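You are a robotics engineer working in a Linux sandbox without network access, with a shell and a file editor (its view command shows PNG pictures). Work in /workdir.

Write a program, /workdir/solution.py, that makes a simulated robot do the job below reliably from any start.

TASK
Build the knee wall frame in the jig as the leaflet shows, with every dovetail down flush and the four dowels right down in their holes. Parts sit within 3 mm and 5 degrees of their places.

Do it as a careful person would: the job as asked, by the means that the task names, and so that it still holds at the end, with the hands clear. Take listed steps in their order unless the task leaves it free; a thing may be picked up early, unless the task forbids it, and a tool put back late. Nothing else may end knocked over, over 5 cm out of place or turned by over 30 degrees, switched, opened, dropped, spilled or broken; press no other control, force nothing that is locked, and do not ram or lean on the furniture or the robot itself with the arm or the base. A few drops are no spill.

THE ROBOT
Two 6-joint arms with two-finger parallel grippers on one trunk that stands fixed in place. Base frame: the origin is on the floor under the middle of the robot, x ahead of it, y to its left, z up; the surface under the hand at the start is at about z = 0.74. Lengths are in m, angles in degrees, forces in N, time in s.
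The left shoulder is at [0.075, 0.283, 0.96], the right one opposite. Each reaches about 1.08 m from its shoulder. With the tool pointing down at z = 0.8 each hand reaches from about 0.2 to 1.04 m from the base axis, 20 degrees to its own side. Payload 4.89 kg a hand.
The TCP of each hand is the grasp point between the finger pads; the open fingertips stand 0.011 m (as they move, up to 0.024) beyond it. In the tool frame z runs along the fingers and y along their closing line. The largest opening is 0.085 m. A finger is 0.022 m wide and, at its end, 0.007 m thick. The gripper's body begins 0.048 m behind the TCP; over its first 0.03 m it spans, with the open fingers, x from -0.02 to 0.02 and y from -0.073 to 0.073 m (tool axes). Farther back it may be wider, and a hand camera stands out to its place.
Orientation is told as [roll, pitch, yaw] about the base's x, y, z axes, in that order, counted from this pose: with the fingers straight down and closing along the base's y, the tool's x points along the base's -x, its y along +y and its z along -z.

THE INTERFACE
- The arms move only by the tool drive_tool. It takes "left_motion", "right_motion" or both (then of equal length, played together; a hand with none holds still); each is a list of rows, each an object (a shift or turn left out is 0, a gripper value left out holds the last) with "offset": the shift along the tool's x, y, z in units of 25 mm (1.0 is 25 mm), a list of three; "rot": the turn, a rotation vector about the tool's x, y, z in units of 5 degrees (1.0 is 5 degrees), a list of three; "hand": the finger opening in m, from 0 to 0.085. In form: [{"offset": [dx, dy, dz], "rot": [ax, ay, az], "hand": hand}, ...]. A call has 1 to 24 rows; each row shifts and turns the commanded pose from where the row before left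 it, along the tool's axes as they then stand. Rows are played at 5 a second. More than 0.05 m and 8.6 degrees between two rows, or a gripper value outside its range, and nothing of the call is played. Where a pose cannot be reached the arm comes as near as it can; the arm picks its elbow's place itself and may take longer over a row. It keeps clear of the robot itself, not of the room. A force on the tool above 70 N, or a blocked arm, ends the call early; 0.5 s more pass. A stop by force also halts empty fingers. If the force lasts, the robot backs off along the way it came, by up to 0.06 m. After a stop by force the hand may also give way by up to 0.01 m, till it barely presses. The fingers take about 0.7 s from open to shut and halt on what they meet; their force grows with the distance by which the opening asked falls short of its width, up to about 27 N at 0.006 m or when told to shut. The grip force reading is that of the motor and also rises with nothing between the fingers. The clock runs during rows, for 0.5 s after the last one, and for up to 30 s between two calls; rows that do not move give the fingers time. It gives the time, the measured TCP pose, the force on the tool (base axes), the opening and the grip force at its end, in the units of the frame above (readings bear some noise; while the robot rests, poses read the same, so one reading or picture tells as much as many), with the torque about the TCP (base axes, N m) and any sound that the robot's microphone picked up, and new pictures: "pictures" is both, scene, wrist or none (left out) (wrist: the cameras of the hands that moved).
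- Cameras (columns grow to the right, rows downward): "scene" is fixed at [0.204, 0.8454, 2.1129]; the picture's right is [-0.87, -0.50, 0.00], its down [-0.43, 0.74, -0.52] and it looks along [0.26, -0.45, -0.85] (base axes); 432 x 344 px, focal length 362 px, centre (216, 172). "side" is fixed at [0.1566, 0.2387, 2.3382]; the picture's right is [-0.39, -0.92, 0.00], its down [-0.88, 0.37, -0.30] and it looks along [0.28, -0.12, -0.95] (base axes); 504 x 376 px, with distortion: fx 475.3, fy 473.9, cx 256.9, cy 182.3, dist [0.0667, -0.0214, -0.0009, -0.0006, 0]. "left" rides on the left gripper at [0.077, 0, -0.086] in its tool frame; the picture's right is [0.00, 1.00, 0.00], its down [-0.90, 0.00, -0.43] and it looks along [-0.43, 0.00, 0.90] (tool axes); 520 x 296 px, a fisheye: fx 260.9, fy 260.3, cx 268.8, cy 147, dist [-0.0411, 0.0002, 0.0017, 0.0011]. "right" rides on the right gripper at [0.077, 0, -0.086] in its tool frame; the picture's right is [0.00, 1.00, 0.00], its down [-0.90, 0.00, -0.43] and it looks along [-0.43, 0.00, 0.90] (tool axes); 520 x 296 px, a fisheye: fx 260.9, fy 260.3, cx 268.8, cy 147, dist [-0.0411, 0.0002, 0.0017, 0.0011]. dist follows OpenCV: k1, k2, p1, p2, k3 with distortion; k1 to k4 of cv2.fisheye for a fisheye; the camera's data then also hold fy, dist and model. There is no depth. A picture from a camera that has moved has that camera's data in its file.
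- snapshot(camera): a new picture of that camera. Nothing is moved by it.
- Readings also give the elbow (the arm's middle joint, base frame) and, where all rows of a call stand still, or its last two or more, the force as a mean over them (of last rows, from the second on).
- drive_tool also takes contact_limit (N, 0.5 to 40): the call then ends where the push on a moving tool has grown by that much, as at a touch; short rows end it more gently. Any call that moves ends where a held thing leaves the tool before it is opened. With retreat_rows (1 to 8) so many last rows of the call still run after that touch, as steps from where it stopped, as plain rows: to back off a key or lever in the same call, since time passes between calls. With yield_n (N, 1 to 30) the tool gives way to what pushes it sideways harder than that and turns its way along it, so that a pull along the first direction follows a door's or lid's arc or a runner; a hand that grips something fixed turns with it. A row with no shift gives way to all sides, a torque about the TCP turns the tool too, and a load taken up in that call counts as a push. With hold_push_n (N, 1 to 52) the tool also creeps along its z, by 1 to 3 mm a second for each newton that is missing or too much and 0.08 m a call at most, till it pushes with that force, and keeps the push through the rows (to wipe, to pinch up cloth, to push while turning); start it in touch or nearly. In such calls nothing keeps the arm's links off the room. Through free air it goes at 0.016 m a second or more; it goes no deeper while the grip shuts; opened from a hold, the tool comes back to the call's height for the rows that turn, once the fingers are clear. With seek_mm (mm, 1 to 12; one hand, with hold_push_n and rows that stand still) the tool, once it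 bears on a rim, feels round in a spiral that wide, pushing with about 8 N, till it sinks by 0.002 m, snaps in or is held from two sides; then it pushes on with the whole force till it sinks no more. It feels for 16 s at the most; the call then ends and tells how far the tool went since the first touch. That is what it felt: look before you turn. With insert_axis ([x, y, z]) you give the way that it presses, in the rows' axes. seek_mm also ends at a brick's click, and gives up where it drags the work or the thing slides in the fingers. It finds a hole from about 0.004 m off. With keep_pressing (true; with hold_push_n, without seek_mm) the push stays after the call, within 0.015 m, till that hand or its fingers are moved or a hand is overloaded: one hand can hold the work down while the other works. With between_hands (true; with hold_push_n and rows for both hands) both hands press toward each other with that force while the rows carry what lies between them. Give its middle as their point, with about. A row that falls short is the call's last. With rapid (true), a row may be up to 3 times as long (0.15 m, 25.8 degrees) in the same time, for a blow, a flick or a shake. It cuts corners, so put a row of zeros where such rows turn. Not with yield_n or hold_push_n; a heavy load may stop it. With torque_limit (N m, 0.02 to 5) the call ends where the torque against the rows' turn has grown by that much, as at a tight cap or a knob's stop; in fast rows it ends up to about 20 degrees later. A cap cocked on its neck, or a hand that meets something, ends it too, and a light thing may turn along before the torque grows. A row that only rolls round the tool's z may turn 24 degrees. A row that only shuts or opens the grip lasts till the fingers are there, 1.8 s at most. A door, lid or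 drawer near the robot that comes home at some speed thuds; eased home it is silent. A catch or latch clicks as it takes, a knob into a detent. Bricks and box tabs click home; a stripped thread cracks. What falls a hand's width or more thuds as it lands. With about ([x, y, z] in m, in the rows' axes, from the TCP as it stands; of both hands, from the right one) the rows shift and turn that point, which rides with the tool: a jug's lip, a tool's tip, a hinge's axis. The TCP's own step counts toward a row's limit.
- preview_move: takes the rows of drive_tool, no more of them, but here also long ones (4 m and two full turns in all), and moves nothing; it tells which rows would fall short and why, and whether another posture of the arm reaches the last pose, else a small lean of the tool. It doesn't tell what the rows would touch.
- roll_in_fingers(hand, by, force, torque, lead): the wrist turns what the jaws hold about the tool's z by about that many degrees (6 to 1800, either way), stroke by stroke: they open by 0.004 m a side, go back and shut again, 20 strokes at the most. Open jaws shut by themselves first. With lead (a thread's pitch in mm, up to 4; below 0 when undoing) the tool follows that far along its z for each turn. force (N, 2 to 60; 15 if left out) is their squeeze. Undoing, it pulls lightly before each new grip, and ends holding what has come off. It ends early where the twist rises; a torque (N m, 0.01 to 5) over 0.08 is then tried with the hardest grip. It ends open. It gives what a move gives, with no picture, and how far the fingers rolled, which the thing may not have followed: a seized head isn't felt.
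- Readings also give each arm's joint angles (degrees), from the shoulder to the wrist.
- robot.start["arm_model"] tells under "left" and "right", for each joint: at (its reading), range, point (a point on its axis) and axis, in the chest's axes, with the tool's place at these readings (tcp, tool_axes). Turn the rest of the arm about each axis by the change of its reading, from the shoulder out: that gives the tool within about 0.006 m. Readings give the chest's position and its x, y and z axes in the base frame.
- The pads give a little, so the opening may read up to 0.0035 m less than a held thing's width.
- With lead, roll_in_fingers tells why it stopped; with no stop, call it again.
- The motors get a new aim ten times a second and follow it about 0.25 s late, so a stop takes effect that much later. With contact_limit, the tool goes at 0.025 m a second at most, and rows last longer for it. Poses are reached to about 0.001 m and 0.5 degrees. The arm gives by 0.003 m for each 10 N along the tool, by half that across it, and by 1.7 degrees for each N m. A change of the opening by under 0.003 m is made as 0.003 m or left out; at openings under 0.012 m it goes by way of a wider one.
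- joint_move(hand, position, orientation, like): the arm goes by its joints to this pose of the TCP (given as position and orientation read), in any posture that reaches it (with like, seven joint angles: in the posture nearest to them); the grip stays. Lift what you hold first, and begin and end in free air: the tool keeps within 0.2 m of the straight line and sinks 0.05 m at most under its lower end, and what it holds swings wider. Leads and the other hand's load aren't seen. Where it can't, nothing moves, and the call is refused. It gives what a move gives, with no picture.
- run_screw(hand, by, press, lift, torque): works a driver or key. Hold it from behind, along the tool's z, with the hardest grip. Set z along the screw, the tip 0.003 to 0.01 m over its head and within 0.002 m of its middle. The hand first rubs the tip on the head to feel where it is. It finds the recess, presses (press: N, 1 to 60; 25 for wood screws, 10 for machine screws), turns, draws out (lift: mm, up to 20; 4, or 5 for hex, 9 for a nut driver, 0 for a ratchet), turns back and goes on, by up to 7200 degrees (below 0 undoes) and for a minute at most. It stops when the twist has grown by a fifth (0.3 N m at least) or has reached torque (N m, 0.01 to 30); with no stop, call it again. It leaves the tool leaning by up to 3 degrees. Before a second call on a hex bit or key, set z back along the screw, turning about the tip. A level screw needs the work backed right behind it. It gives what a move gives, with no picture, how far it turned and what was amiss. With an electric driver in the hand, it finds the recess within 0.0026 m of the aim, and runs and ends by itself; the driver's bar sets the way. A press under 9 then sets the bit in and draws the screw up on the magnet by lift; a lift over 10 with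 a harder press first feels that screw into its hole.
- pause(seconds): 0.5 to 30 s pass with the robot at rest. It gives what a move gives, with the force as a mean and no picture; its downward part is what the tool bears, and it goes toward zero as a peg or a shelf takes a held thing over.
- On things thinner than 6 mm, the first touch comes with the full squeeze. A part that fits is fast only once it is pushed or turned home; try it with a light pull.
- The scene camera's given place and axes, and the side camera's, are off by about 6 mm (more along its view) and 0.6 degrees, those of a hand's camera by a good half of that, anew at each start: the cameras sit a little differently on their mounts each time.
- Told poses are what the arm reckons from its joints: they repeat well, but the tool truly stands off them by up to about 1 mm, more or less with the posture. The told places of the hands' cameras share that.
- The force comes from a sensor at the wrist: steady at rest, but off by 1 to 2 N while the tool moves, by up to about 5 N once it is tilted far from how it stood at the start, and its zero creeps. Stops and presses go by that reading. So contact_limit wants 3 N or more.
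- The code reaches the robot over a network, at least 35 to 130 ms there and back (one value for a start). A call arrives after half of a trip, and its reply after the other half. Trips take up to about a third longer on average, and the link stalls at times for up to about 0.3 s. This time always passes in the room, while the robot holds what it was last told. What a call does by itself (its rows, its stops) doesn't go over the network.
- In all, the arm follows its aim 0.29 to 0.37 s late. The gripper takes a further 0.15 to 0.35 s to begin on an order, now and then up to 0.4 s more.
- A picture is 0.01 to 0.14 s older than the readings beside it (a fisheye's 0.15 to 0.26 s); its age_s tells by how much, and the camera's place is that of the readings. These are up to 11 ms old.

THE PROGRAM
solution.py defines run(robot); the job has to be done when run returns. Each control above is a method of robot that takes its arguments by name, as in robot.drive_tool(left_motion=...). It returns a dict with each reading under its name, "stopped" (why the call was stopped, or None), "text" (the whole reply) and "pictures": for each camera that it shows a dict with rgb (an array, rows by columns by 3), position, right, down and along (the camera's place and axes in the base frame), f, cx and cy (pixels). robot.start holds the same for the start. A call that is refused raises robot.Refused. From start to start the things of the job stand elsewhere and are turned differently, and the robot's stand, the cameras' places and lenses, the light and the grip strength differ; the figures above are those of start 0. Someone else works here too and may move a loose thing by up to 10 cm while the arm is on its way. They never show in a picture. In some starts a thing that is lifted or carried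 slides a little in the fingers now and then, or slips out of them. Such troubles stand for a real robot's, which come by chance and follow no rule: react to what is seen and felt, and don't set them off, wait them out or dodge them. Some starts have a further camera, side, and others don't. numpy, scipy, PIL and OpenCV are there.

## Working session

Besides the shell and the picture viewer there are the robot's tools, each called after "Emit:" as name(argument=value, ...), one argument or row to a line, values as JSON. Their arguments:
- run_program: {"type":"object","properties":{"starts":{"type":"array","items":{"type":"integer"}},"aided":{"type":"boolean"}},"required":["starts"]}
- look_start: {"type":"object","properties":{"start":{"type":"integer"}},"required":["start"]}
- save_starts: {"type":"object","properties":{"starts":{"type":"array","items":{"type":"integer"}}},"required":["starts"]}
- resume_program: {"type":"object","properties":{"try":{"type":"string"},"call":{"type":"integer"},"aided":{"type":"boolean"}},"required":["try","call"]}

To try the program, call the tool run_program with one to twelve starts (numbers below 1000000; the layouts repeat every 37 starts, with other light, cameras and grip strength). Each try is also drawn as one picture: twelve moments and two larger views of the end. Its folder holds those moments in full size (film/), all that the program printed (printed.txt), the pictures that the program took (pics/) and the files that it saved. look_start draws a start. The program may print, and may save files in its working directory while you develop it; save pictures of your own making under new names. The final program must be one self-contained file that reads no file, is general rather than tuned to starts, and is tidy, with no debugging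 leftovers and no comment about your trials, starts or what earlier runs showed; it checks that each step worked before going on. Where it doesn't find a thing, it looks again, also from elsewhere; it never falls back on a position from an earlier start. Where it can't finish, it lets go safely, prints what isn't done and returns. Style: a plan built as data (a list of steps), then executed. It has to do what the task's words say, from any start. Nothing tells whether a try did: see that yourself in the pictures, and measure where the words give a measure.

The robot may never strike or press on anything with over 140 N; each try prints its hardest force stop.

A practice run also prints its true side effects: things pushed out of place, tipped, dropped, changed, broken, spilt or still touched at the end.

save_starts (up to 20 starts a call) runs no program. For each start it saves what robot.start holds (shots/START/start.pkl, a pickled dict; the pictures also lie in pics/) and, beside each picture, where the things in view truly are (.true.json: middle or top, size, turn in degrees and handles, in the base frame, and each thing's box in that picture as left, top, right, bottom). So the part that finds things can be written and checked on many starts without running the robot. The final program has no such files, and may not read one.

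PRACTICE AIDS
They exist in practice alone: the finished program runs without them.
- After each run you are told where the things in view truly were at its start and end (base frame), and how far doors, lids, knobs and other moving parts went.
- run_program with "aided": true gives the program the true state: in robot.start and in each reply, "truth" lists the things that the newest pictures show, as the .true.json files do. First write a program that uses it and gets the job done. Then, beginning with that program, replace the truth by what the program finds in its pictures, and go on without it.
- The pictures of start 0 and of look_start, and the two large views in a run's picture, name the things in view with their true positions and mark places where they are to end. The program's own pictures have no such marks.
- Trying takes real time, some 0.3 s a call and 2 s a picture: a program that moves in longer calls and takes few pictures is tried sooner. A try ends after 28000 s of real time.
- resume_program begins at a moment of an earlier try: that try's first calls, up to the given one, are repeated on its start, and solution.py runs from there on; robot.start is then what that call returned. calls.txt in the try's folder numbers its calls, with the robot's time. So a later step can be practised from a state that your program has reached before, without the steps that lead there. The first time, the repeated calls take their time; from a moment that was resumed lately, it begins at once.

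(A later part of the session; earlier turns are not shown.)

Emit:
run_program(
  starts=[3,4,6,10,14,16,17,24,29,33,34,36],
  aided=true,
)

```text
start 3: the program ran to its end; ended at 63 s after 19 calls; force stops 0; side effects: none; picture: runs/006_start3/film.png
truly, at the start (base frame, m): wall plate middle [0.658, 0.262, 0.772], turned -174.0 degrees; wall plate middle [0.723, -0.349, 0.772], turned -178.0 degrees; end stud middle [0.605, 0.432, 0.772], turned 0.0 degrees; end stud middle [0.608, -0.437, 0.772], turned -2.0 degrees; jamb stud middle [0.594, 0.349, 0.772], turned 2.0 degrees; jamb stud middle [0.66, -0.508, 0.772], turned 0.0 degrees; hatch rail middle [0.626, 0.524, 0.772], turned -176.0 degrees; hatch rail middle [0.621, -0.686, 0.772], turned -2.0 degrees; dovetailed nogging middle [0.826, 0.476, 0.771], turned -83.0 degrees; dovetailed nogging middle [0.488, -0.591, 0.771], turned -165.0 degrees; jack stud middle [0.902, 0.511, 0.771], turned -80.0 degrees; jack stud middle [0.684, -0.601, 0.771], turned -171.0 degrees; locating dowel middle [0.945, -0.113, 0.777], turned -90.0 degrees; locating dowel middle [0.945, -0.158, 0.777], turned -90.0 degrees; locating dowel middle [0.945, -0.203, 0.777], turned -90.0 degrees; locating dowel middle [0.945, -0.248, 0.777], turned -90.0 degrees
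truly, at the end (base frame, m): wall plate middle [0.658, 0.262, 0.772], turned -174.0 degrees; wall plate middle [0.723, -0.349, 0.772], turned -178.0 degrees; end stud middle [0.605, 0.432, 0.772], turned 0.0 degrees; end stud middle [0.608, -0.437, 0.772], turned -2.0 degrees; jamb stud middle [0.594, 0.349, 0.772], turned 2.0 degrees; jamb stud middle [0.66, -0.508, 0.772], turned 0.0 degrees; hatch rail middle [0.626, 0.524, 0.772], turned -176.0 degrees; hatch rail middle [0.621, -0.686, 0.772], turned -2.0 degrees; dovetailed nogging middle [0.826, 0.476, 0.771], turned -83.0 degrees; dovetailed nogging middle [0.488, -0.591, 0.771], turned -165.0 degrees; jack stud middle [0.902, 0.511, 0.771], turned -80.0 degrees; jack stud middle [0.684, -0.601, 0.771], turned -171.0 degrees; locating dowel middle [0.945, -0.113, 0.777], turned -90.0 degrees; locating dowel middle [0.945, -0.158, 0.777], turned -90.0 degrees; locating dowel middle [0.945, -0.203, 0.777], turned -90.0 degrees; locating dowel middle [0.945, -0.248, 0.777], turned -90.0 degrees
6 None
right go [ 0.797 -0.26   1.114] -> [0.797, -0.2603, 1.115] [-0.2, 0.2, 0.0] F [0.3, 0.7, 0.2] T [-0.09, 0.04, 0.02] gap 0.0852 0.0 t 9.6 None
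right go [ 0.7892 -0.5     1.1076] -> [0.7887, -0.4996, 1.1068] [-0.1, 4.8, 0.1] F [0.4, 0.4, -0.2] T [-0.05, 0.07, 0.02] gap 0.0852 0.1 t 12.2 None
right go [ 0.5021 -0.54    1.117 ] -> [0.5023, -0.539, 1.1165] [0.2, 14.9, -0.1] F [1.6, 1.0, -0.8] T [-0.11, 0.25, 0.05] gap 0.0852 0.0 t 15.2 None
right go [ 0.4629 -0.3     1.1129] -> [0.463, -0.3009, 1.1137] [-0.1, 20.2, -0.1] F [0.4, 0.4, -0.5] T [-0.03, 0.06, 0.03] gap 0.0852 0.0 t 18.0 None
right go [ 0.62   -0.0979  0.997 ] -> [0.6203, -0.097, 0.9968] [-0.1, 14.8, 90.0] F [-1.1, -0.8, 0.6] T [0.13, -0.18, 0.06] gap 0.0852 0.1 t 21.8 None
right go [ 0.6929 -0.35    1.0429] -> [0.6927, -0.3502, 1.0431] [0.0, 20.1, -0.1] F [1.0, 0.9, -0.8] T [-0.1, 0.18, 0.06] gap 0.0852 0.1 t 25.6 None
right go [ 0.62   -0.4021  1.047 ] -> [0.6202, -0.4024, 1.0472] [-0.2, 15.0, -89.9] F [1.2, 1.1, -0.3] T [-0.13, 0.18, 0.04] gap 0.0852 0.1 t 29.4 None
right go [ 0.35 -0.62  1.1 ] -> [0.3488, -0.6192, 1.0992] [0.0, -0.2, -0.1] F [0.4, 0.2, -0.6] T [-0.02, 0.05, 0.02] gap 0.0852 0.1 t 32.8 None
left go [0.5929 0.15   1.1329] -> [0.594, 0.1508, 1.1309] [0.2, 19.8, 0.0] F [-0.6, -0.2, -0.5] T [0.03, -0.05, -0.05] gap 0.0852 0.1 t 37.0 None
left go [0.797 0.36  1.114] -> [0.7962, 0.3611, 1.1137] [-0.1, 0.1, 0.3] F [-0.5, -0.3, -0.1] T [0.04, -0.07, 0.0] gap 0.0852 0.0 t 40.0 None
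left go [0.7892 0.6    1.1076] -> [0.7899, 0.6002, 1.1078] [0.1, 5.2, -0.2] F [0.0, -0.5, -0.3] T [0.07, -0.02, -0.02] gap 0.0852 0.0 t 42.6 None
left go [0.5021 0.64   1.117 ] -> [0.5021, 0.6393, 1.1169] [-0.2, 14.8, 0.1] F [-0.4, 0.1, -0.4] T [0.0, -0.05, -0.02] gap 0.0852 0.1 t 45.6 None
left go [0.4629 0.4    1.1129] -> [0.4622, 0.4004, 1.1126] [0.2, 20.1, 0.0] F [-0.7, 0.3, -0.4] T [-0.04, -0.08, -0.04] gap 0.0852 0.1 t 48.4 None
left go [0.62   0.1979 0.997 ] -> [0.6201, 0.1972, 0.9968] [0.2, 15.1, -89.8] F [-1.5, -0.5, 0.4] T [0.05, -0.18, -0.06] gap 0.0852 0.1 t 52.2 None
left go [0.6929 0.45   1.0429] -> [0.6938, 0.45, 1.042] [-0.2, 19.9, -0.3] F [-0.4, -0.5, -0.8] T [0.06, -0.02, -0.07] gap 0.0852 0.1 t 56.0 None
left go [0.62   0.5021 1.047 ] -> [0.6204, 0.5022, 1.0477] [0.5, 14.9, 90.2] F [1.0, 0.2, -0.2] T [-0.04, 0.13, -0.03] gap 0.0852 0.1 t 59.8 None
left go [0.35 0.62 1.1 ] -> [0.3494, 0.6193, 1.0987] [0.0, -0.2, -0.1] F [0.5, -0.3, -0.1] T [0.06, 0.06, -0.01] gap 0.0852 0.0 t 63.2 None

start 4: the program ran to its end; ended at 61 s after 19 calls; force stops 0; side effects: none; picture: runs/006_start4/film.png
truly, at the start (base frame, m): wall plate middle [0.613, 0.416, 0.772], turned -174.0 degrees; wall plate middle [0.59, -0.205, 0.772], turned 1.0 degrees; end stud middle [0.527, 0.581, 0.772], turned -1.0 degrees; end stud middle [0.498, -0.274, 0.772], turned 0.0 degrees; jamb stud middle [0.524, 0.501, 0.772], turned 1.0 degrees; jamb stud middle [0.519, -0.356, 0.772], turned -1.0 degrees; hatch rail middle [0.598, 0.701, 0.772], turned -3.0 degrees; hatch rail middle [0.665, -0.424, 0.772], turned -4.0 degrees; dovetailed nogging middle [0.833, 0.685, 0.771], turned -102.0 degrees; dovetailed nogging middle [0.905, -0.274, 0.771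], turned 132.0 degrees; jack stud middle [0.793, 0.528, 0.771], turned 169.0 degrees; jack stud middle [0.47, -0.461, 0.771], turned -66.0 degrees; locating dowel middle [0.845, 0.037, 0.777], turned -90.0 degrees; locating dowel middle [0.845, -0.008, 0.777], turned -90.0 degrees; locating dowel middle [0.845, -0.053, 0.777], turned -90.0 degrees; locating dowel middle [0.845, -0.098, 0.777], turned -90.0 degrees
truly, at the end (base frame, m): wall plate middle [0.613, 0.416, 0.772], turned -174.0 degrees; wall plate middle [0.59, -0.205, 0.772], turned 1.0 degrees; end stud middle [0.527, 0.581, 0.772], turned -1.0 degrees; end stud middle [0.498, -0.274, 0.772], turned 0.0 degrees; jamb stud middle [0.524, 0.501, 0.772], turned 1.0 degrees; jamb stud middle [0.519, -0.356, 0.772], turned -1.0 degrees; hatch rail middle [0.598, 0.701, 0.772], turned -3.0 degrees; hatch rail middle [0.665, -0.424, 0.772], turned -4.0 degrees; dovetailed nogging middle [0.833, 0.685, 0.771], turned -102.0 degrees; dovetailed nogging middle [0.905, -0.274, 0.771], turned 132.0 degrees; jack stud middle [0.793, 0.528, 0.771], turned 169.0 degrees; jack stud middle [0.47, -0.461, 0.771], turned -66.0 degrees; locating dowel middle [0.845, 0.037, 0.777], turned -90.0 degrees; locating dowel middle [0.845, -0.008, 0.777], turned -90.0 degrees; locating dowel middle [0.845, -0.053, 0.777], turned -90.0 degrees; locating dowel middle [0.845, -0.098, 0.777], turned -90.0 degrees
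.0 t 5.1 None
right go [ 0.797 -0.26   1.114] -> [0.7969, -0.2603, 1.1133] [0.2, 0.0, 0.1] F [0.1, 0.1, 0.2] T [-0.03, 0.04, -0.02] gap 0.0853 0.1 t 8.0 None
right go [ 0.7892 -0.5     1.1076] -> [0.7889, -0.4998, 1.108] [0.0, 5.2, -0.1] F [0.1, 1.4, 0.0] T [-0.2, 0.03, 0.02] gap 0.0853 0.0 t 10.6 None
right go [ 0.5021 -0.54    1.117 ] -> [0.5017, -0.5396, 1.1167] [0.1, 14.9, -0.1] F [0.0, 0.7, 0.2] T [-0.1, 0.02, 0.03] gap 0.0853 0.1 t 13.6 None
right go [ 0.4629 -0.3     1.1129] -> [0.4625, -0.2999, 1.1118] [-0.3, 19.8, 0.1] F [-0.3, -0.9, 0.3] T [0.1, -0.02, -0.03] gap 0.0853 0.0 t 16.3 None
right go [ 0.62   -0.0979  0.997 ] -> [0.6206, -0.0984, 0.9963] [0.1, 15.1, 89.9] F [0.0, -0.2, -0.5] T [0.01, 0.02, -0.02] gap 0.0853 0.1 t 20.1 None
right go [ 0.6929 -0.35    1.0429] -> [0.6929, -0.3502, 1.0427] [0.3, 19.9, 0.2] F [-0.4, 0.5, 0.2] T [-0.06, 0.0, 0.05] gap 0.0853 0.1 t 23.8 None
right go [ 0.62   -0.4021  1.047 ] -> [0.6199, -0.4021, 1.047] [-0.2, 15.1, -90.0] F [-0.8, 0.9, 0.1] T [-0.14, -0.11, -0.05] gap 0.0853 0.1 t 27.5 None
right go [ 0.35 -0.62  1.1 ] -> [0.3493, -0.6191, 1.1006] [0.0, -0.2, -0.1] F [0.7, 0.8, -0.6] T [-0.11, 0.11, -0.02] gap 0.0853 0.0 t 30.9 None
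left go [0.5929 0.15   1.1329] -> [0.5923, 0.1499, 1.1329] [-0.1, 20.0, -0.1] F [-0.5, -0.3, -0.4] T [0.03, -0.06, -0.01] gap 0.0853 0.1 t 35.0 None
left go [0.797 0.36  1.114] -> [0.7974, 0.3604, 1.1144] [0.0, -0.1, 0.0] F [-1.5, -0.7, -0.3] T [0.1, -0.23, 0.0] gap 0.0853 0.0 t 38.0 None
left go [0.7892 0.6    1.1076] -> [0.7891, 0.5997, 1.1081] [0.0, 5.2, -0.1] F [-0.9, 0.2, -0.1] T [-0.03, -0.14, 0.0] gap 0.0853 0.0 t 40.7 None
left go [0.5021 0.64   1.117 ] -> [0.5024, 0.6388, 1.1165] [0.2, 14.7, 0.0] F [-0.8, 0.2, -0.2] T [-0.03, -0.1, 0.0] gap 0.0853 0.0 t 43.6 None
left go [0.4629 0.4    1.1129] -> [0.4629, 0.4009, 1.1138] [0.0, 20.2, -0.1] F [-1.1, -0.1, -0.5] T [0.01, -0.13, -0.01] gap 0.0853 0.1 t 46.4 None
left go [0.62   0.1979 0.997 ] -> [0.6209, 0.1982, 0.9968] [0.2, 14.9, -89.6] F [0.1, -0.2, 0.4] T [0.01, 0.0, 0.01] gap 0.0853 0.1 t 50.1 None
left go [0.6929 0.45   1.0429] -> [0.694, 0.4499, 1.0431] [0.1, 20.1, -0.2] F [-0.8, -0.3, -0.2] T [0.03, -0.12, -0.03] gap 0.0853 0.0 t 53.9 None
left go [0.62   0.5021 1.047 ] -> [0.6198, 0.5014, 1.0476] [0.0, 15.1, 90.1] F [-1.4, 0.5, 0.2] T [-0.05, -0.19, 0.05] gap 0.0853 0.1 t 57.6 None
left go [0.35 0.62 1.1 ] -> [0.3501, 0.619, 1.0998] [0.4, 0.1, 0.1] F [-0.6, -1.0, 0.1] T [0.15, -0.09, 0.0] gap 0.0853 0.1 t 61.0 None

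start 6: the program ran to its end; ended at 62 s after 19 calls; force stops 0; side effects: none; picture: runs/006_start6/film.png
truly, at the start (base frame, m): wall plate middle [0.697, 0.254, 0.772], turned -180.0 degrees; wall plate middle [0.677, -0.352, 0.772], turned 1.0 degrees; end stud middle [0.63, 0.42, 0.772], turned 0.0 degrees; end stud middle [0.598, -0.425, 0.772], turned -3.0 degrees; jamb stud middle [0.694, 0.34, 0.772], turned -8.0 degrees; jamb stud middle [0.631, -0.508, 0.772], turned 2.0 degrees; hatch rail middle [0.542, 0.483, 0.772], turned -176.0 degrees; hatch rail middle [0.695, -0.627, 0.772], turned 4.0 degrees; dovetailed nogging middle [0.76, 0.519, 0.771], turned 27.0 degrees; dovetailed nogging middle [1.096, -0.267, 0.771], turned 44.0 degrees; jack stud middle [0.893, 0.543, 0.771], turned -79.0 degrees; jack stud middle [0.508, -0.594, 0.771], turned 19.0 degrees; locating dowel middle [0.945, -0.113, 0.777], turned -90.0 degrees; locating dowel middle [0.945, -0.158, 0.777], turned -90.0 degrees; locating dowel middle [0.945, -0.203, 0.777], turned -90.0 degrees; locating dowel middle [0.945, -0.248, 0.777], turned -90.0 degrees
truly, at the end (base frame, m): wall plate middle [0.697, 0.254, 0.772], turned -180.0 degrees; wall plate middle [0.677, -0.352, 0.772], turned 1.0 degrees; end stud middle [0.63, 0.42, 0.772], turned 0.0 degrees; end stud middle [0.598, -0.425, 0.772], turned -3.0 degrees; jamb stud middle [0.694, 0.34, 0.772], turned -8.0 degrees; jamb stud middle [0.631, -0.508, 0.772], turned 2.0 degrees; hatch rail middle [0.542, 0.483, 0.772], turned -176.0 degrees; hatch rail middle [0.695, -0.627, 0.772], turned 4.0 degrees; dovetailed nogging middle [0.76, 0.519, 0.771], turned 27.0 degrees; dovetailed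 nogging middle [1.096, -0.267, 0.771], turned 44.0 degrees; jack stud middle [0.893, 0.543, 0.771], turned -79.0 degrees; jack stud middle [0.508, -0.594, 0.771], turned 19.0 degrees; locating dowel middle [0.945, -0.113, 0.777], turned -90.0 degrees; locating dowel middle [0.945, -0.158, 0.777], turned -90.0 degrees; locating dowel middle [0.945, -0.203, 0.777], turned -90.0 degrees; locating dowel middle [0.945, -0.248, 0.777], turned -90.0 degrees
.7 None
right go [ 0.797 -0.26   1.114] -> [0.7977, -0.2607, 1.1137] [-0.2, -0.1, 0.1] F [0.1, 0.4, 0.1] T [-0.05, 0.02, 0.0] gap 0.0853 0.0 t 9.6 None
right go [ 0.7892 -0.5     1.1076] -> [0.7882, -0.5003, 1.107] [0.2, 5.3, -0.2] F [-0.2, 0.3, -0.6] T [-0.03, -0.01, 0.0] gap 0.0853 0.1 t 12.1 None
right go [ 0.5021 -0.54    1.117 ] -> [0.5021, -0.5388, 1.1159] [0.0, 15.0, -0.2] F [-0.4, 0.3, 0.0] T [-0.02, -0.04, 0.01] gap 0.0853 0.1 t 15.0 None
right go [ 0.4629 -0.3     1.1129] -> [0.4617, -0.301, 1.1132] [-0.1, 19.6, 0.2] F [-0.8, 0.1, 0.3] T [0.0, -0.13, 0.01] gap 0.0853 0.0 t 17.8 None
right go [ 0.62   -0.0979  0.997 ] -> [0.6197, -0.0979, 0.9965] [0.2, 14.7, 90.1] F [0.0, -0.3, -0.3] T [0.01, 0.0, 0.02] gap 0.0853 0.1 t 21.5 None
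right go [ 0.6929 -0.35    1.0429] -> [0.6931, -0.3495, 1.0439] [-0.2, 19.9, 0.0] F [-1.2, -0.1, -0.1] T [0.04, -0.15, -0.01] gap 0.0853 0.1 t 25.2 None
right go [ 0.62   -0.4021  1.047 ] -> [0.6197, -0.402, 1.047] [-0.1, 15.0, -90.0] F [-0.7, 0.8, -0.3] T [-0.09, -0.09, -0.04] gap 0.0853 0.0 t 28.9 None
right go [ 0.35 -0.62  1.1 ] -> [0.3487, -0.6189, 1.0995] [0.1, 0.0, -0.1] F [-0.3, 0.2, 0.2] T [0.0, -0.04, -0.01] gap 0.0853 0.1 t 32.2 None
left go [0.5929 0.15   1.1329] -> [0.5925, 0.1493, 1.1313] [0.0, 20.4, -0.3] F [-0.7, 1.4, 1.0] T [-0.15, -0.16, 0.03] gap 0.0853 0.1 t 36.4 None
left go [0.797 0.36  1.114] -> [0.7966, 0.3611, 1.1151] [0.2, 0.1, 0.2] F [-0.5, 0.4, -0.2] T [-0.05, -0.07, -0.01] gap 0.0853 0.0 t 39.3 None
left go [0.7892 0.6    1.1076] -> [0.7883, 0.5995, 1.1066] [-0.1, 4.5, 0.1] F [-0.8, -0.1, -0.2] T [0.0, -0.12, -0.01] gap 0.0853 0.0 t 41.8 None
left go [0.5021 0.64   1.117 ] -> [0.5022, 0.6402, 1.1185] [-0.1, 15.4, 0.1] F [-0.3, 0.8, -0.4] T [-0.08, -0.04, -0.01] gap 0.0853 0.0 t 44.7 None
left go [0.4629 0.4    1.1129] -> [0.4623, 0.4001, 1.1123] [0.2, 19.7, 0.1] F [-0.3, 0.7, -0.2] T [-0.07, -0.03, 0.01] gap 0.0853 0.1 t 47.4 None
left go [0.62   0.1979 0.997 ] -> [0.62, 0.1974, 0.997] [0.1, 15.0, -90.0] F [-0.2, 0.7, 0.1] T [-0.1, -0.04, 0.0] gap 0.0853 0.1 t 51.2 None
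left go [0.6929 0.45   1.0429] -> [0.6934, 0.4498, 1.0424] [-0.3, 20.3, -0.4] F [-0.6, 1.1, 0.5] T [-0.14, -0.12, 0.02] gap 0.0853 0.1 t 54.9 None
left go [0.62   0.5021 1.047 ] -> [0.6199, 0.502, 1.0469] [-0.1, 15.0, 90.0] F [0.8, 0.1, -0.4] T [-0.02, 0.12, -0.03] gap 0.0853 0.0 t 58.6 None
left go [0.35 0.62 1.1 ] -> [0.3496, 0.6187, 1.0999] [0.1, 0.1, 0.1] F [0.3, 0.3, -0.6] T [-0.02, 0.03, -0.01] gap 0.0853 0.1 t 62.0 None

start 10: the program ran to its end; ended at 63 s after 19 calls; force stops 0; side effects: none; picture: runs/006_start10/film.png
truly, at the start (base frame, m): wall plate middle [0.573, 0.255, 0.772], turned -177.0 degrees; wall plate middle [0.622, -0.346, 0.772], turned 0.0 degrees; end stud middle [0.555, 0.425, 0.772], turned 0.0 degrees; end stud middle [0.495, -0.414, 0.772], turned 5.0 degrees; jamb stud middle [0.608, 0.361, 0.772], turned 1.0 degrees; jamb stud middle [0.532, -0.51, 0.772], turned 0.0 degrees; hatch rail middle [0.446, 0.544, 0.772], turned 39.0 degrees; hatch rail middle [0.681, -0.628, 0.772], turned 23.0 degrees; dovetailed nogging middle [0.694, 0.545, 0.771], turned 34.0 degrees; dovetailed nogging middle [0.796, -0.47, 0.771], turned 178.0 degrees; jack stud middle [0.83, 0.459, 0.771], turned 36.0 degrees; jack stud middle [0.527, -0.641, 0.771], turned -62.0 degrees; locating dowel middle [0.845, -0.113, 0.777], turned -90.0 degrees; locating dowel middle [0.845, -0.158, 0.777], turned -90.0 degrees; locating dowel middle [0.845, -0.203, 0.777], turned -90.0 degrees; locating dowel middle [0.845, -0.248, 0.777], turned -90.0 degrees
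truly, at the end (base frame, m): wall plate middle [0.573, 0.255, 0.772], turned -177.0 degrees; wall plate middle [0.622, -0.346, 0.772], turned 0.0 degrees; end stud middle [0.555, 0.425, 0.772], turned 0.0 degrees; end stud middle [0.495, -0.414, 0.772], turned 5.0 degrees; jamb stud middle [0.608, 0.361, 0.772], turned 1.0 degrees; jamb stud middle [0.532, -0.51, 0.772], turned 0.0 degrees; hatch rail middle [0.446, 0.544, 0.772], turned 39.0 degrees; hatch rail middle [0.681, -0.628, 0.772], turned 23.0 degrees; dovetailed nogging middle [0.694, 0.545, 0.771], turned 34.0 degrees; dovetailed nogging middle [0.796, -0.47, 0.771], turned 178.0 degrees; jack stud middle [0.83, 0.459, 0.771], turned 36.0 degrees; jack stud middle [0.527, -0.641, 0.771], turned -62.0 degrees; locating dowel middle [0.845, -0.113, 0.777], turned -90.0 degrees
 gap 0.0851 0.1 t 6.8 None
right go [ 0.797 -0.26   1.114] -> [0.7964, -0.261, 1.1145] [-0.4, 0.3, 0.0] F [0.0, 0.0, 0.9] T [0.0, 0.01, 0.02] gap 0.0851 0.0 t 9.7 None
right go [ 0.7892 -0.5     1.1076] -> [0.7888, -0.4994, 1.1071] [0.0, 4.6, 0.1] F [-0.1, -0.8, 0.4] T [0.12, -0.02, -0.01] gap 0.0851 0.0 t 12.3 None
right go [ 0.5021 -0.54    1.117 ] -> [0.5021, -0.5388, 1.1172] [0.3, 15.3, -0.2] F [0.1, -1.9, 0.5] T [0.27, -0.03, -0.08] gap 0.0851 0.0 t 15.3 None
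right go [ 0.4629 -0.3     1.1129] -> [0.4625, -0.3003, 1.1129] [0.0, 19.7, -0.1] F [0.6, -1.7, 0.9] T [0.26, 0.0, -0.1] gap 0.0851 0.0 t 18.1 None
right go [ 0.62   -0.0979  0.997 ] -> [0.6189, -0.0975, 0.9959] [0.2, 15.3, 90.0] F [0.6, -0.2, 1.1] T [0.09, 0.05, -0.01] gap 0.0851 0.1 t 21.9 None
right go [ 0.6929 -0.35    1.0429] -> [0.6941, -0.3498, 1.0418] [0.1, 20.2, 0.3] F [-0.6, -1.4, 0.7] T [0.21, -0.11, -0.08] gap 0.0851 0.1 t 25.7 None
right go [ 0.62   -0.4021  1.047 ] -> [0.6209, -0.4025, 1.0469] [0.2, 15.1, -89.7] F [0.0, -0.8, 0.1] T [0.09, 0.05, -0.01] gap 0.0851 0.1 t 29.5 None
right go [ 0.35 -0.62  1.1 ] -> [0.348, -0.6186, 1.0998] [0.1, -0.1, -0.4] F [0.2, -0.1, 0.3] T [0.04, 0.03, -0.02] gap 0.0851 0.1 t 32.9 None
left go [0.5929 0.15   1.1329] -> [0.5927, 0.1501, 1.1327] [-0.1, 20.1, -0.3] F [0.3, -0.2, -0.5] T [-0.01, 0.07, 0.0] gap 0.0851 0.0 t 37.0 None
left go [0.797 0.36  1.114] -> [0.7971, 0.3614, 1.1141] [0.1, 0.1, 0.2] F [0.0, -0.4, 0.3] T [0.02, 0.02, 0.01] gap 0.0851 0.1 t 40.0 None
left go [0.7892 0.6    1.1076] -> [0.7887, 0.6003, 1.1076] [-0.1, 5.1, 0.1] F [0.5, -0.4, -0.1] T [0.06, 0.06, -0.02] gap 0.0851 0.1 t 42.6 None
left go [0.5021 0.64   1.117 ] -> [0.5018, 0.64, 1.1165] [0.2, 14.6, 0.1] F [0.7, -0.9, -0.5] T [0.11, 0.13, -0.02] gap 0.0851 0.0 t 45.6 None
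left go [0.4629 0.4    1.1129] -> [0.4629, 0.4001, 1.1133] [-0.1, 20.1, -0.2] F [0.0, -0.4, -0.2] T [0.01, 0.04, 0.0] gap 0.0851 0.0 t 48.4 None
left go [0.62   0.1979 0.997 ] -> [0.6202, 0.1979, 0.9967] [-0.2, 14.9, -89.8] F [0.2, 0.1, 0.8] T [-0.09, 0.03, 0.02] gap 0.0851 0.1 t 52.2 None
left go [0.6929 0.45   1.0429] -> [0.6928, 0.4499, 1.0426] [0.0, 19.7, -0.1] F [0.2, -0.7, -0.5] T [0.06, 0.06, -0.04] gap 0.0851 0.0 t 56.0 None
left go [0.62   0.5021 1.047 ] -> [0.6203, 0.5022, 1.0477] [0.2, 15.0, 90.0] F [0.3, 0.0, -0.5] T [0.0, 0.04, 0.0] gap 0.0851 0.1 t 59.8 None
left go [0.35 0.62 1.1 ] -> [0.3506, 0.6205, 1.1007] [0.0, 0.2, 0.0] F [0.4, -0.2, -0.4] T [0.03, 0.08, 0.0] gap 0.0851 0.0 t 63.1 None

start 14: the program ran to its end; ended at 61 s after 19 calls; force stops 0; side effects: none; picture: runs/006_start14/film.png
truly, at the start (base frame, m): wall plate middle [0.656, 0.407, 0.772], turned -2.0 degrees; wall plate middle [0.631, -0.192, 0.772], turned -1.0 degrees; end stud middle [0.592, 0.575, 0.772], turned 1.0 degrees; end stud middle [0.573, -0.273, 0.772], turned -6.0 degrees; jamb stud middle [0.625, 0.492, 0.772], turned -3.0 degrees; jamb stud middle [0.688, -0.362, 0.772], turned 3.0 degrees; hatch rail middle [0.5, 0.643, 0.772], turned 0.0 degrees; hatch rail middle [0.783, -0.467, 0.772], turned 155.0 degrees; dovetailed nogging middle [0.588, 0.715, 0.771], turned -15.0 degrees; dovetailed nogging middle [1.028, -0.164, 0.771], turned 131.0 degrees; jack stud middle [0.768, 0.673, 0.771], turned -109.0 degrees; jack stud middle [0.5, -0.499, 0.771], turned 138.0 degrees; locating dowel middle [0.895, 0.037, 0.777], turned -90.0 degrees; locating dowel middle [0.895, -0.008, 0.777], turned -90.0 degrees; locating dowel middle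 [0.895, -0.053, 0.777], turned -90.0 degrees; locating dowel middle [0.895, -0.098, 0.777], turned -90.0 degrees
truly, at the end (base frame, m): wall plate middle [0.656, 0.407, 0.772], turned -2.0 degrees; wall plate middle [0.631, -0.192, 0.772], turned -1.0 degrees; end stud middle [0.592, 0.575, 0.772], turned 1.0 degrees; end stud middle [0.573, -0.273, 0.772], turned -6.0 degrees; jamb stud middle [0.625, 0.492, 0.772], turned -3.0 degrees; jamb stud middle [0.688, -0.362, 0.772], turned 3.0 degrees; hatch rail middle [0.5, 0.643, 0.772], turned 0.0 degrees; hatch rail middle [0.783, -0.467, 0.772], turned 155.0 degrees; dovetailed nogging middle [0.588, 0.715, 0.771], turned -15.0 degrees; dovetailed nogging middle [1.028, -0.164, 0.771], turned 131.0 degrees; jack stud middle [0.768, 0.673, 0.771], turned -109.0 degrees; jack stud middle [0.5, -0.499, 0.771], turned 138.0 degrees; locating dowel middle [0.895, 0.037, 0.777], turned -90.0 degrees; locating dowel middle [0.895, -0.008, 0.777], turned -90.0 degrees; locating dowel middle [0.895, -0.053, 0.777], turned -90.0 degrees; locating dowel middle [0.895, -0.098, 0.777], turned -90.0 degrees
t 5.2 None
right go [ 0.797 -0.26   1.114] -> [0.7971, -0.2604, 1.1123] [-0.1, 0.2, 0.1] F [-0.6, 0.0, 0.3] T [0.01, -0.1, -0.04] gap 0.0851 0.0 t 8.1 None
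right go [ 0.7892 -0.5     1.1076] -> [0.7882, -0.4994, 1.1068] [0.4, 5.2, 0.1] F [0.3, 0.4, 0.5] T [-0.02, 0.01, -0.02] gap 0.0851 0.1 t 10.7 None
right go [ 0.5021 -0.54    1.117 ] -> [0.5022, -0.5387, 1.1162] [-0.4, 14.8, -0.1] F [0.8, 0.1, -0.1] T [0.02, 0.09, -0.04] gap 0.0851 0.1 t 13.7 None
right go [ 0.4629 -0.3     1.1129] -> [0.464, -0.2998, 1.1131] [0.1, 20.0, 0.0] F [-0.1, 0.2, -0.1] T [-0.01, -0.03, -0.02] gap 0.0851 0.0 t 16.4 None
right go [ 0.62   -0.0979  0.997 ] -> [0.6204, -0.0981, 0.998] [0.1, 14.8, 89.8] F [-0.5, -0.6, 0.6] T [0.15, -0.08, -0.02] gap 0.0851 0.0 t 20.1 None
right go [ 0.6929 -0.35    1.0429] -> [0.6931, -0.35, 1.0435] [0.0, 19.8, 0.0] F [-0.4, 0.6, 0.2] T [-0.06, -0.08, -0.01] gap 0.0851 0.0 t 23.9 None
right go [ 0.62   -0.4021  1.047 ] -> [0.6207, -0.4019, 1.0468] [-0.2, 14.9, -89.7] F [0.6, 0.5, -0.3] T [-0.06, 0.03, -0.01] gap 0.0851 0.0 t 27.6 None
right go [ 0.35 -0.62  1.1 ] -> [0.3494, -0.619, 1.1002] [0.0, -0.1, -0.1] F [-0.2, -0.3, 0.3] T [0.08, -0.06, -0.01] gap 0.0851 0.1 t 30.9 None
left go [0.5929 0.15   1.1329] -> [0.5925, 0.1506, 1.1312] [0.1, 20.1, 0.1] F [-0.1, 0.5, -0.5] T [-0.01, -0.01, 0.0] gap 0.0851 0.0 t 35.0 None
left go [0.797 0.36  1.114] -> [0.7976, 0.3594, 1.1148] [0.1, 0.0, 0.0] F [-0.4, 0.1, -0.1] T [0.01, -0.05, -0.01] gap 0.0851 0.2 t 38.0 None
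left go [0.7892 0.6    1.1076] -> [0.7889, 0.6004, 1.1079] [0.0, 5.0, -0.1] F [0.1, 0.4, 0.0] T [-0.05, 0.0, 0.0] gap 0.0851 0.0 t 40.7 None
left go [0.5021 0.64   1.117 ] -> [0.5031, 0.6399, 1.1165] [0.1, 15.1, -0.1] F [0.0, -0.1, -0.2] T [0.06, -0.03, -0.03] gap 0.0851 0.0 t 43.6 None
left go [0.4629 0.4    1.1129] -> [0.4626, 0.4, 1.1131] [0.1, 19.7, 0.3] F [-0.1, 0.2, 0.1] T [0.04, -0.05, -0.02] gap 0.0851 0.0 t 46.3 None
left go [0.62   0.1979 0.997 ] -> [0.6194, 0.1968, 0.997] [-0.2, 14.8, -90.1] F [-0.1, 0.1, 0.0] T [-0.01, -0.03, -0.02] gap 0.0851 0.2 t 50.1 None
left go [0.6929 0.45   1.0429] -> [0.6933, 0.4507, 1.0429] [0.2, 19.9, 0.0] F [-0.3, 0.0, 0.0] T [0.03, -0.1, -0.01] gap 0.0851 0.1 t 53.8 None
left go [0.62   0.5021 1.047 ] -> [0.6199, 0.5015, 1.0471] [0.2, 14.9, 90.2] F [0.1, 0.0, -0.1] T [-0.01, 0.02, -0.02] gap 0.0851 0.2 t 57.5 None
left go [0.35 0.62 1.1 ] -> [0.3504, 0.6202, 1.0987] [-0.2, -0.2, -0.2] F [0.3, -0.2, -0.1] T [0.04, 0.03, -0.01] gap 0.0851 0.1 t 60.8 None

start 16: the program ran to its end; ended at 63 s after 19 calls; force stops 0; side effects: none; picture: runs/006_start16/film.png
truly, at the start (base frame, m): wall plate middle [0.539, 0.338, 0.772], turned -179.0 degrees; wall plate middle [0.549, -0.32, 0.772], turned -3.0 degrees; end stud middle [0.469, 0.476, 0.772], turned -2.0 degrees; end stud middle [0.47, -0.394, 0.772], turned -2.0 degrees; jamb stud middle [0.475, 0.394, 0.772], turned 0.0 degrees; jamb stud middle [0.443, -0.459, 0.772], turned -2.0 degrees; hatch rail middle [0.41, 0.578, 0.772], turned -156.0 degrees; hatch rail middle [0.644, -0.605, 0.772], turned -6.0 degrees; dovetailed nogging middle [0.694, 0.585, 0.771], turned 49.0 degrees; dovetailed nogging middle [0.936, -0.32, 0.771], turned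 68.0 degrees; jack stud middle [0.731, 0.449, 0.771], turned -156.0 degrees; jack stud middle [0.368, -0.548, 0.771], turned -14.0 degrees; locating dowel middle [0.795, -0.063, 0.777], turned -90.0 degrees; locating dowel middle [0.795, -0.108, 0.777], turned -90.0 degrees; locating dowel middle [0.795, -0.153, 0.777], turned -90.0 degrees; locating dowel middle [0.795, -0.198, 0.777], turned -90.0 degrees
truly, at the end (base frame, m): wall plate middle [0.539, 0.338, 0.772], turned -179.0 degrees; wall plate middle [0.549, -0.32, 0.772], turned -3.0 degrees; end stud middle [0.469, 0.476, 0.772], turned -2.0 degrees; end stud middle [0.47, -0.394, 0.772], turned -2.0 degrees; jamb stud middle [0.475, 0.394, 0.772], turned 0.0 degrees; jamb stud middle [0.443, -0.459, 0.772], turned -2.0 degrees; hatch rail middle [0.41, 0.578, 0.772], turned -156.0 degrees; hatch rail middle [0.644, -0.605, 0.772], turned -6.0 degrees; dovetailed nogging middle [0.694, 0.585, 0.771], turned 49.0 degrees; dovetailed nogging middle [0.936, -0.32, 0.771], turned 68.0 degrees; jack stud middle [0.731, 0.449, 0.771], turned -156.0 degrees; jack stud middle [0.368, -0.548, 0.771], turned -14.0 degrees; locating dowel middle [0.795, -0.063, 0.777], turned -90.0 degrees; locating dowel middle [0.795, -0.108, 0.777], turned -90.0 degrees; locating dowel middle [0.795, -0.153, 0.777], turned -90.0 degrees; locating dowel middle [0.795, -0.198, 0.777], turned -90.0 degrees
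.0853 0.0 t 6.3 None
right go [ 0.797 -0.26   1.114] -> [0.797, -0.2599, 1.116] [-0.3, -0.4, 0.1] F [0.4, 0.0, -1.0] T [-0.02, 0.07, 0.0] gap 0.0853 0.0 t 9.3 None
right go [ 0.7892 -0.5     1.1076] -> [0.7879, -0.5003, 1.1068] [0.1, 4.9, -0.1] F [-0.1, 0.1, -0.7] T [0.0, 0.03, 0.0] gap 0.0853 0.1 t 12.1 None
right go [ 0.5021 -0.54    1.117 ] -> [0.502, -0.5396, 1.1175] [0.1, 14.9, -0.1] F [1.5, -0.3, -1.5] T [0.06, 0.25, 0.0] gap 0.0853 0.0 t 15.1 None
right go [ 0.4629 -0.3     1.1129] -> [0.4628, -0.3007, 1.1132] [0.2, 20.3, 0.0] F [0.1, -0.8, -0.9] T [0.11, 0.08, -0.01] gap 0.0853 0.1 t 17.8 None
right go [ 0.62   -0.0979  0.997 ] -> [0.6199, -0.0977, 0.9957] [0.1, 15.3, 90.1] F [0.4, -0.4, -0.4] T [0.02, 0.03, 0.04] gap 0.0853 0.1 t 21.6 None
right go [ 0.6929 -0.35    1.0429] -> [0.6933, -0.3494, 1.0426] [0.0, 20.0, 0.1] F [0.4, 0.2, -0.6] T [-0.03, 0.09, 0.03] gap 0.0853 0.2 t 25.4 None
right go [ 0.62   -0.4021  1.047 ] -> [0.6202, -0.4027, 1.0469] [0.1, 15.0, -90.1] F [0.7, -0.7, -1.0] T [0.15, 0.11, 0.01] gap 0.0853 0.1 t 29.1 None
right go [ 0.35 -0.62  1.1 ] -> [0.3498, -0.6195, 1.0998] [0.0, -0.2, -0.1] F [0.2, 0.5, -0.5] T [-0.08, 0.03, -0.01] gap 0.0853 0.0 t 32.5 None
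left go [0.5929 0.15   1.1329] -> [0.5925, 0.1506, 1.1322] [0.1, 20.3, 0.0] F [-0.4, -0.4, 1.1] T [0.04, -0.08, -0.04] gap 0.0853 0.1 t 36.7 None
left go [0.797 0.36  1.114] -> [0.7974, 0.36, 1.1145] [0.0, -0.1, -0.1] F [-0.5, -0.6, 0.8] T [0.07, -0.08, -0.01] gap 0.0853 0.1 t 39.7 None
left go [0.7892 0.6    1.1076] -> [0.7889, 0.6004, 1.1073] [-0.1, 4.9, -0.1] F [-0.4, -1.0, 0.3] T [0.14, -0.08, -0.01] gap 0.0853 0.0 t 42.5 None
left go [0.5021 0.64   1.117 ] -> [0.5019, 0.6386, 1.1168] [0.0, 14.9, -0.1] F [0.0, -0.8, 0.9] T [0.1, -0.01, -0.03] gap 0.0853 0.1 t 45.5 None
left go [0.4629 0.4    1.1129] -> [0.464, 0.4003, 1.113] [0.2, 19.9, 0.2] F [-0.4, -0.4, 0.7] T [0.05, -0.06, -0.03] gap 0.0853 0.1 t 48.3 None
left go [0.62   0.1979 0.997 ] -> [0.6203, 0.1979, 0.997] [-0.3, 14.7, -89.8] F [-0.2, -0.6, -0.1] T [0.05, -0.03, 0.0] gap 0.0853 0.0 t 52.0 None
left go [0.6929 0.45   1.0429] -> [0.6934, 0.4497, 1.044] [0.2, 19.9, -0.1] F [-0.2, -1.0, 0.3] T [0.11, -0.07, -0.05] gap 0.0853 0.1 t 55.8 None
left go [0.62   0.5021 1.047 ] -> [0.6206, 0.5021, 1.0467] [-0.1, 15.1, 90.0] F [0.3, -0.2, 0.6] T [0.07, 0.03, 0.0] gap 0.0853 0.1 t 59.6 None
left go [0.35 0.62 1.1 ] -> [0.3503, 0.6196, 1.1006] [-0.1, 0.0, 0.0] F [0.2, 0.0, 0.3] T [0.01, 0.0, 0.01] gap 0.0853 0.2 t 63.0 None

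start 17: the program ran to its end; ended at 62 s after 19 calls; force stops 0; side effects: none; picture: runs/006_start17/film.png
truly, at the start (base frame, m): wall plate middle [0.565, 0.445, 0.772], turned -179.0 degrees; wall plate middle [0.588, -0.156, 0.772], turned 4.0 degrees; end stud middle [0.507, 0.625, 0.772], turned 2.0 degrees; end stud middle [0.558, -0.259, 0.772], turned 0.0 degrees; jamb stud middle [0.503, 0.535, 0.772], turned 6.0 degrees; jamb stud middle [0.51, -0.315, 0.772], turned -1.0 degrees; hatch rail middle [0.46, 0.745, 0.772], turned 10.0 degrees; hatch rail middle [0.614, -0.38, 0.772], turned 4.0 degrees; dovetailed nogging middle [0.812, 0.71, 0.771], turned 40.0 degrees; dovetailed nogging middle [0.803, -0.311, 0.771], turned 105.0 degrees; jack stud middle [0.682, 0.771, 0.771], turned 33.0 degrees; jack stud middle [0.556, -0.469, 0.771], turned -135.0 degrees; locating dowel middle [0.845, 0.087, 0.777], turned -90.0 degrees; locating dowel middle [0.845, 0.042, 0.777], turned -90.0 degrees; locating dowel middle [0.845, -0.003, 0.777], turned -90.0 degrees; locating dowel middle [0.845, -0.048, 0.777], turned -90.0 degrees
truly, at the end (base frame, m): wall plate middle [0.565, 0.445, 0.772], turned -179.0 degrees; wall plate middle [0.588, -0.156, 0.772], turned 4.0 degrees; end stud middle [0.507, 0.625, 0.772], turned 2.0 degrees; end stud middle [0.558, -0.259, 0.772], turned 0.0 degrees; jamb stud middle [0.503, 0.535, 0.772], turned 6.0 degrees; jamb stud middle [0.51, -0.315, 0.772], turned -1.0 degrees; hatch rail middle [0.46, 0.745, 0.772], turned 10.0 degrees; hatch rail middle [0.614, -0.38, 0.772], turned 4.0 degrees; dovetailed nogging middle [0.812, 0.71, 0.771], turned 40.0 degrees; dovetailed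 nogging middle [0.803, -0.311, 0.771], turned 105.0 degrees; jack stud middle [0.682, 0.771, 0.771], turned 33.0 degrees; jack stud middle [0.556, -0.469, 0.771], turned -135.0 degrees; locating dowel middle [0.845, 0.087, 0.777], turned -90.0 degrees; locating dowel middle [0.845, 0.042, 0.777], turned -90.0 degrees; locating dowel middle [0.845, -0.003, 0.777], turned -90.0 degrees; locating dowel middle [0.845, -0.048, 0.777], turned -90.0 degrees
0853 0.0 t 5.1 None
right go [ 0.797 -0.26   1.114] -> [0.7962, -0.2602, 1.1151] [-0.1, -0.1, 0.1] F [0.1, 0.2, 0.5] T [-0.03, 0.03, 0.0] gap 0.0853 0.0 t 8.1 None
right go [ 0.7892 -0.5     1.1076] -> [0.7884, -0.5007, 1.1076] [0.0, 4.9, 0.0] F [0.4, 0.4, 0.5] T [-0.07, 0.07, 0.0] gap 0.0853 0.1 t 10.8 None
right go [ 0.5021 -0.54    1.117 ] -> [0.5021, -0.5387, 1.1165] [-0.1, 15.2, 0.0] F [0.2, -0.6, -0.7] T [0.08, 0.04, -0.02] gap 0.0853 0.1 t 13.8 None
right go [ 0.4629 -0.3     1.1129] -> [0.464, -0.3, 1.1141] [0.3, 19.9, -0.3] F [-0.1, -1.2, -0.3] T [0.13, 0.0, -0.05] gap 0.0853 0.2 t 16.7 None
right go [ 0.62   -0.0979  0.997 ] -> [0.6192, -0.098, 0.9961] [0.1, 15.2, 89.9] F [-0.3, -0.3, 0.0] T [0.02, -0.02, 0.0] gap 0.0853 0.0 t 20.5 None
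right go [ 0.6929 -0.35    1.0429] -> [0.6945, -0.3492, 1.043] [0.0, 19.8, 0.4] F [-0.2, -0.7, -0.5] T [0.09, 0.02, -0.01] gap 0.0853 0.0 t 24.2 None
right go [ 0.62   -0.4021  1.047 ] -> [0.6197, -0.4028, 1.0474] [-0.3, 15.0, -90.0] F [0.9, 0.1, 0.3] T [0.0, 0.15, 0.02] gap 0.0853 0.0 t 28.0 None
right go [ 0.35 -0.62  1.1 ] -> [0.3498, -0.6184, 1.0989] [-0.1, 0.1, -0.1] F [0.4, 0.3, 0.1] T [-0.03, 0.06, -0.01] gap 0.0853 0.1 t 31.3 None
left go [0.5929 0.15   1.1329] -> [0.5924, 0.1504, 1.1312] [0.1, 20.2, 0.0] F [0.0, 1.1, -0.5] T [-0.17, 0.05, 0.01] gap 0.0853 0.1 t 35.5 None
left go [0.797 0.36  1.114] -> [0.7975, 0.3603, 1.1144] [0.0, 0.1, 0.0] F [-0.1, -0.4, 0.5] T [0.04, -0.01, 0.0] gap 0.0853 0.1 t 38.4 None
left go [0.7892 0.6    1.1076] -> [0.7894, 0.5998, 1.1078] [0.0, 4.9, -0.1] F [-0.2, -0.4, 0.2] T [0.04, -0.02, 0.01] gap 0.0853 0.1 t 41.0 None
left go [0.5021 0.64   1.117 ] -> [0.5017, 0.6392, 1.1173] [0.1, 14.8, -0.1] F [-0.2, 0.7, -0.3] T [-0.12, 0.0, -0.03] gap 0.0853 0.1 t 43.9 None
left go [0.4629 0.4    1.1129] -> [0.4636, 0.3999, 1.1133] [0.1, 20.3, 0.4] F [-0.3, 1.0, -0.4] T [-0.17, 0.01, 0.02] gap 0.0853 0.2 t 46.8 None
left go [0.62   0.1979 0.997 ] -> [0.6196, 0.1971, 0.9971] [0.2, 14.9, -90.1] F [-0.7, -0.1, -1.9] T [0.12, -0.11, -0.03] gap 0.0853 0.1 t 50.6 None
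left go [0.6929 0.45   1.0429] -> [0.6933, 0.4501, 1.0434] [-0.1, 20.4, -0.1] F [-0.4, 0.5, -0.4] T [-0.11, -0.02, -0.02] gap 0.0853 0.0 t 54.3 None
left go [0.62   0.5021 1.047 ] -> [0.6204, 0.5021, 1.0463] [-0.2, 14.8, 89.8] F [0.0, -0.1, 1.5] T [0.04, 0.01, 0.0] gap 0.0853 0.1 t 58.1 None
left go [0.35 0.62 1.1 ] -> [0.3488, 0.619, 1.0993] [-0.1, -0.2, 0.3] F [0.2, -0.1, -0.1] T [0.0, 0.04, -0.01] gap 0.0853 0.0 t 61.5 None

start 24: the program ran to its end; ended at 60 s after 19 calls; force stops 0; side effects: none; picture: runs/006_start24/film.png
truly, at the start (base frame, m): wall plate middle [0.525, 0.467, 0.772], turned 177.0 degrees; wall plate middle [0.642, -0.163, 0.772], turned 6.0 degrees; end stud middle [0.443, 0.62, 0.772], turned -1.0 degrees; end stud middle [0.48, -0.247, 0.772], turned 0.0 degrees; jamb stud middle [0.462, 0.557, 0.772], turned 1.0 degrees; jamb stud middle [0.517, -0.308, 0.772], turned 1.0 degrees; hatch rail middle [0.408, 0.723, 0.772], turned 2.0 degrees; hatch rail middle [0.688, -0.432, 0.772], turned -148.0 degrees; dovetailed nogging middle [0.734, 0.684, 0.771], turned 3.0 degrees; dovetailed nogging middle [0.83, -0.287, 0.771], turned 46.0 degrees; jack stud middle [0.766, 0.592, 0.771], turned -86.0 degrees; jack stud middle [0.36, -0.402, 0.771], turned -122.0 degrees; locating dowel middle [0.795, 0.087, 0.777], turned -90.0 degrees; locating dowel middle [0.795, 0.042, 0.777], turned -90.0 degrees; locating dowel middle [0.795, -0.003, 0.777], turned -90.0 degrees; locating dowel middle [0.795, -0.048, 0.777], turned -90.0 degrees
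truly, at the end (base frame, m): wall plate middle [0.525, 0.467, 0.772], turned 177.0 degrees; wall plate middle [0.642, -0.163, 0.772], turned 6.0 degrees; end stud middle [0.443, 0.62, 0.772], turned -1.0 degrees; end stud middle [0.48, -0.247, 0.772], turned 0.0 degrees; jamb stud middle [0.462, 0.557, 0.772], turned 1.0 degrees; jamb stud middle [0.517, -0.308, 0.772], turned 1.0 degrees; hatch rail middle [0.408, 0.723, 0.772], turned 2.0 degrees; hatch rail middle [0.688, -0.432, 0.772], turned -148.0 degrees; dovetailed nogging middle [0.734, 0.684, 0.771], turned 3.0 degrees; dovetailed nogging middle [0.83, -0.287, 0.771], turned 46.0 degrees; jack stud middle [0.766, 0.592, 0.771], turned -86.0 degrees; jack stud middle [0.36, -0.402, 0.771], turned -122.0 degrees; locating dowel middle [0.795, 0.087, 0.777], turned -90.0 degrees; locating dowel middle [0.795, 0.042, 0.777], turned -90.0 degrees; locating dowel middle [0.795, -0.003, 0.777], turned -90.0 degrees; locating dowel middle [0.795, -0.048, 0.777], turned -90.0 degrees
gap 0.0852 0.1 t 4.4 None
right go [ 0.797 -0.26   1.114] -> [0.7968, -0.2601, 1.1146] [0.0, -0.1, 0.0] F [0.6, 0.7, 0.7] T [-0.09, 0.06, 0.03] gap 0.0852 0.0 t 7.3 None
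right go [ 0.7892 -0.5     1.1076] -> [0.7893, -0.5001, 1.1078] [-0.2, 4.9, 0.2] F [-0.4, 0.1, -0.1] T [-0.01, -0.04, 0.0] gap 0.0852 0.0 t 10.1 None
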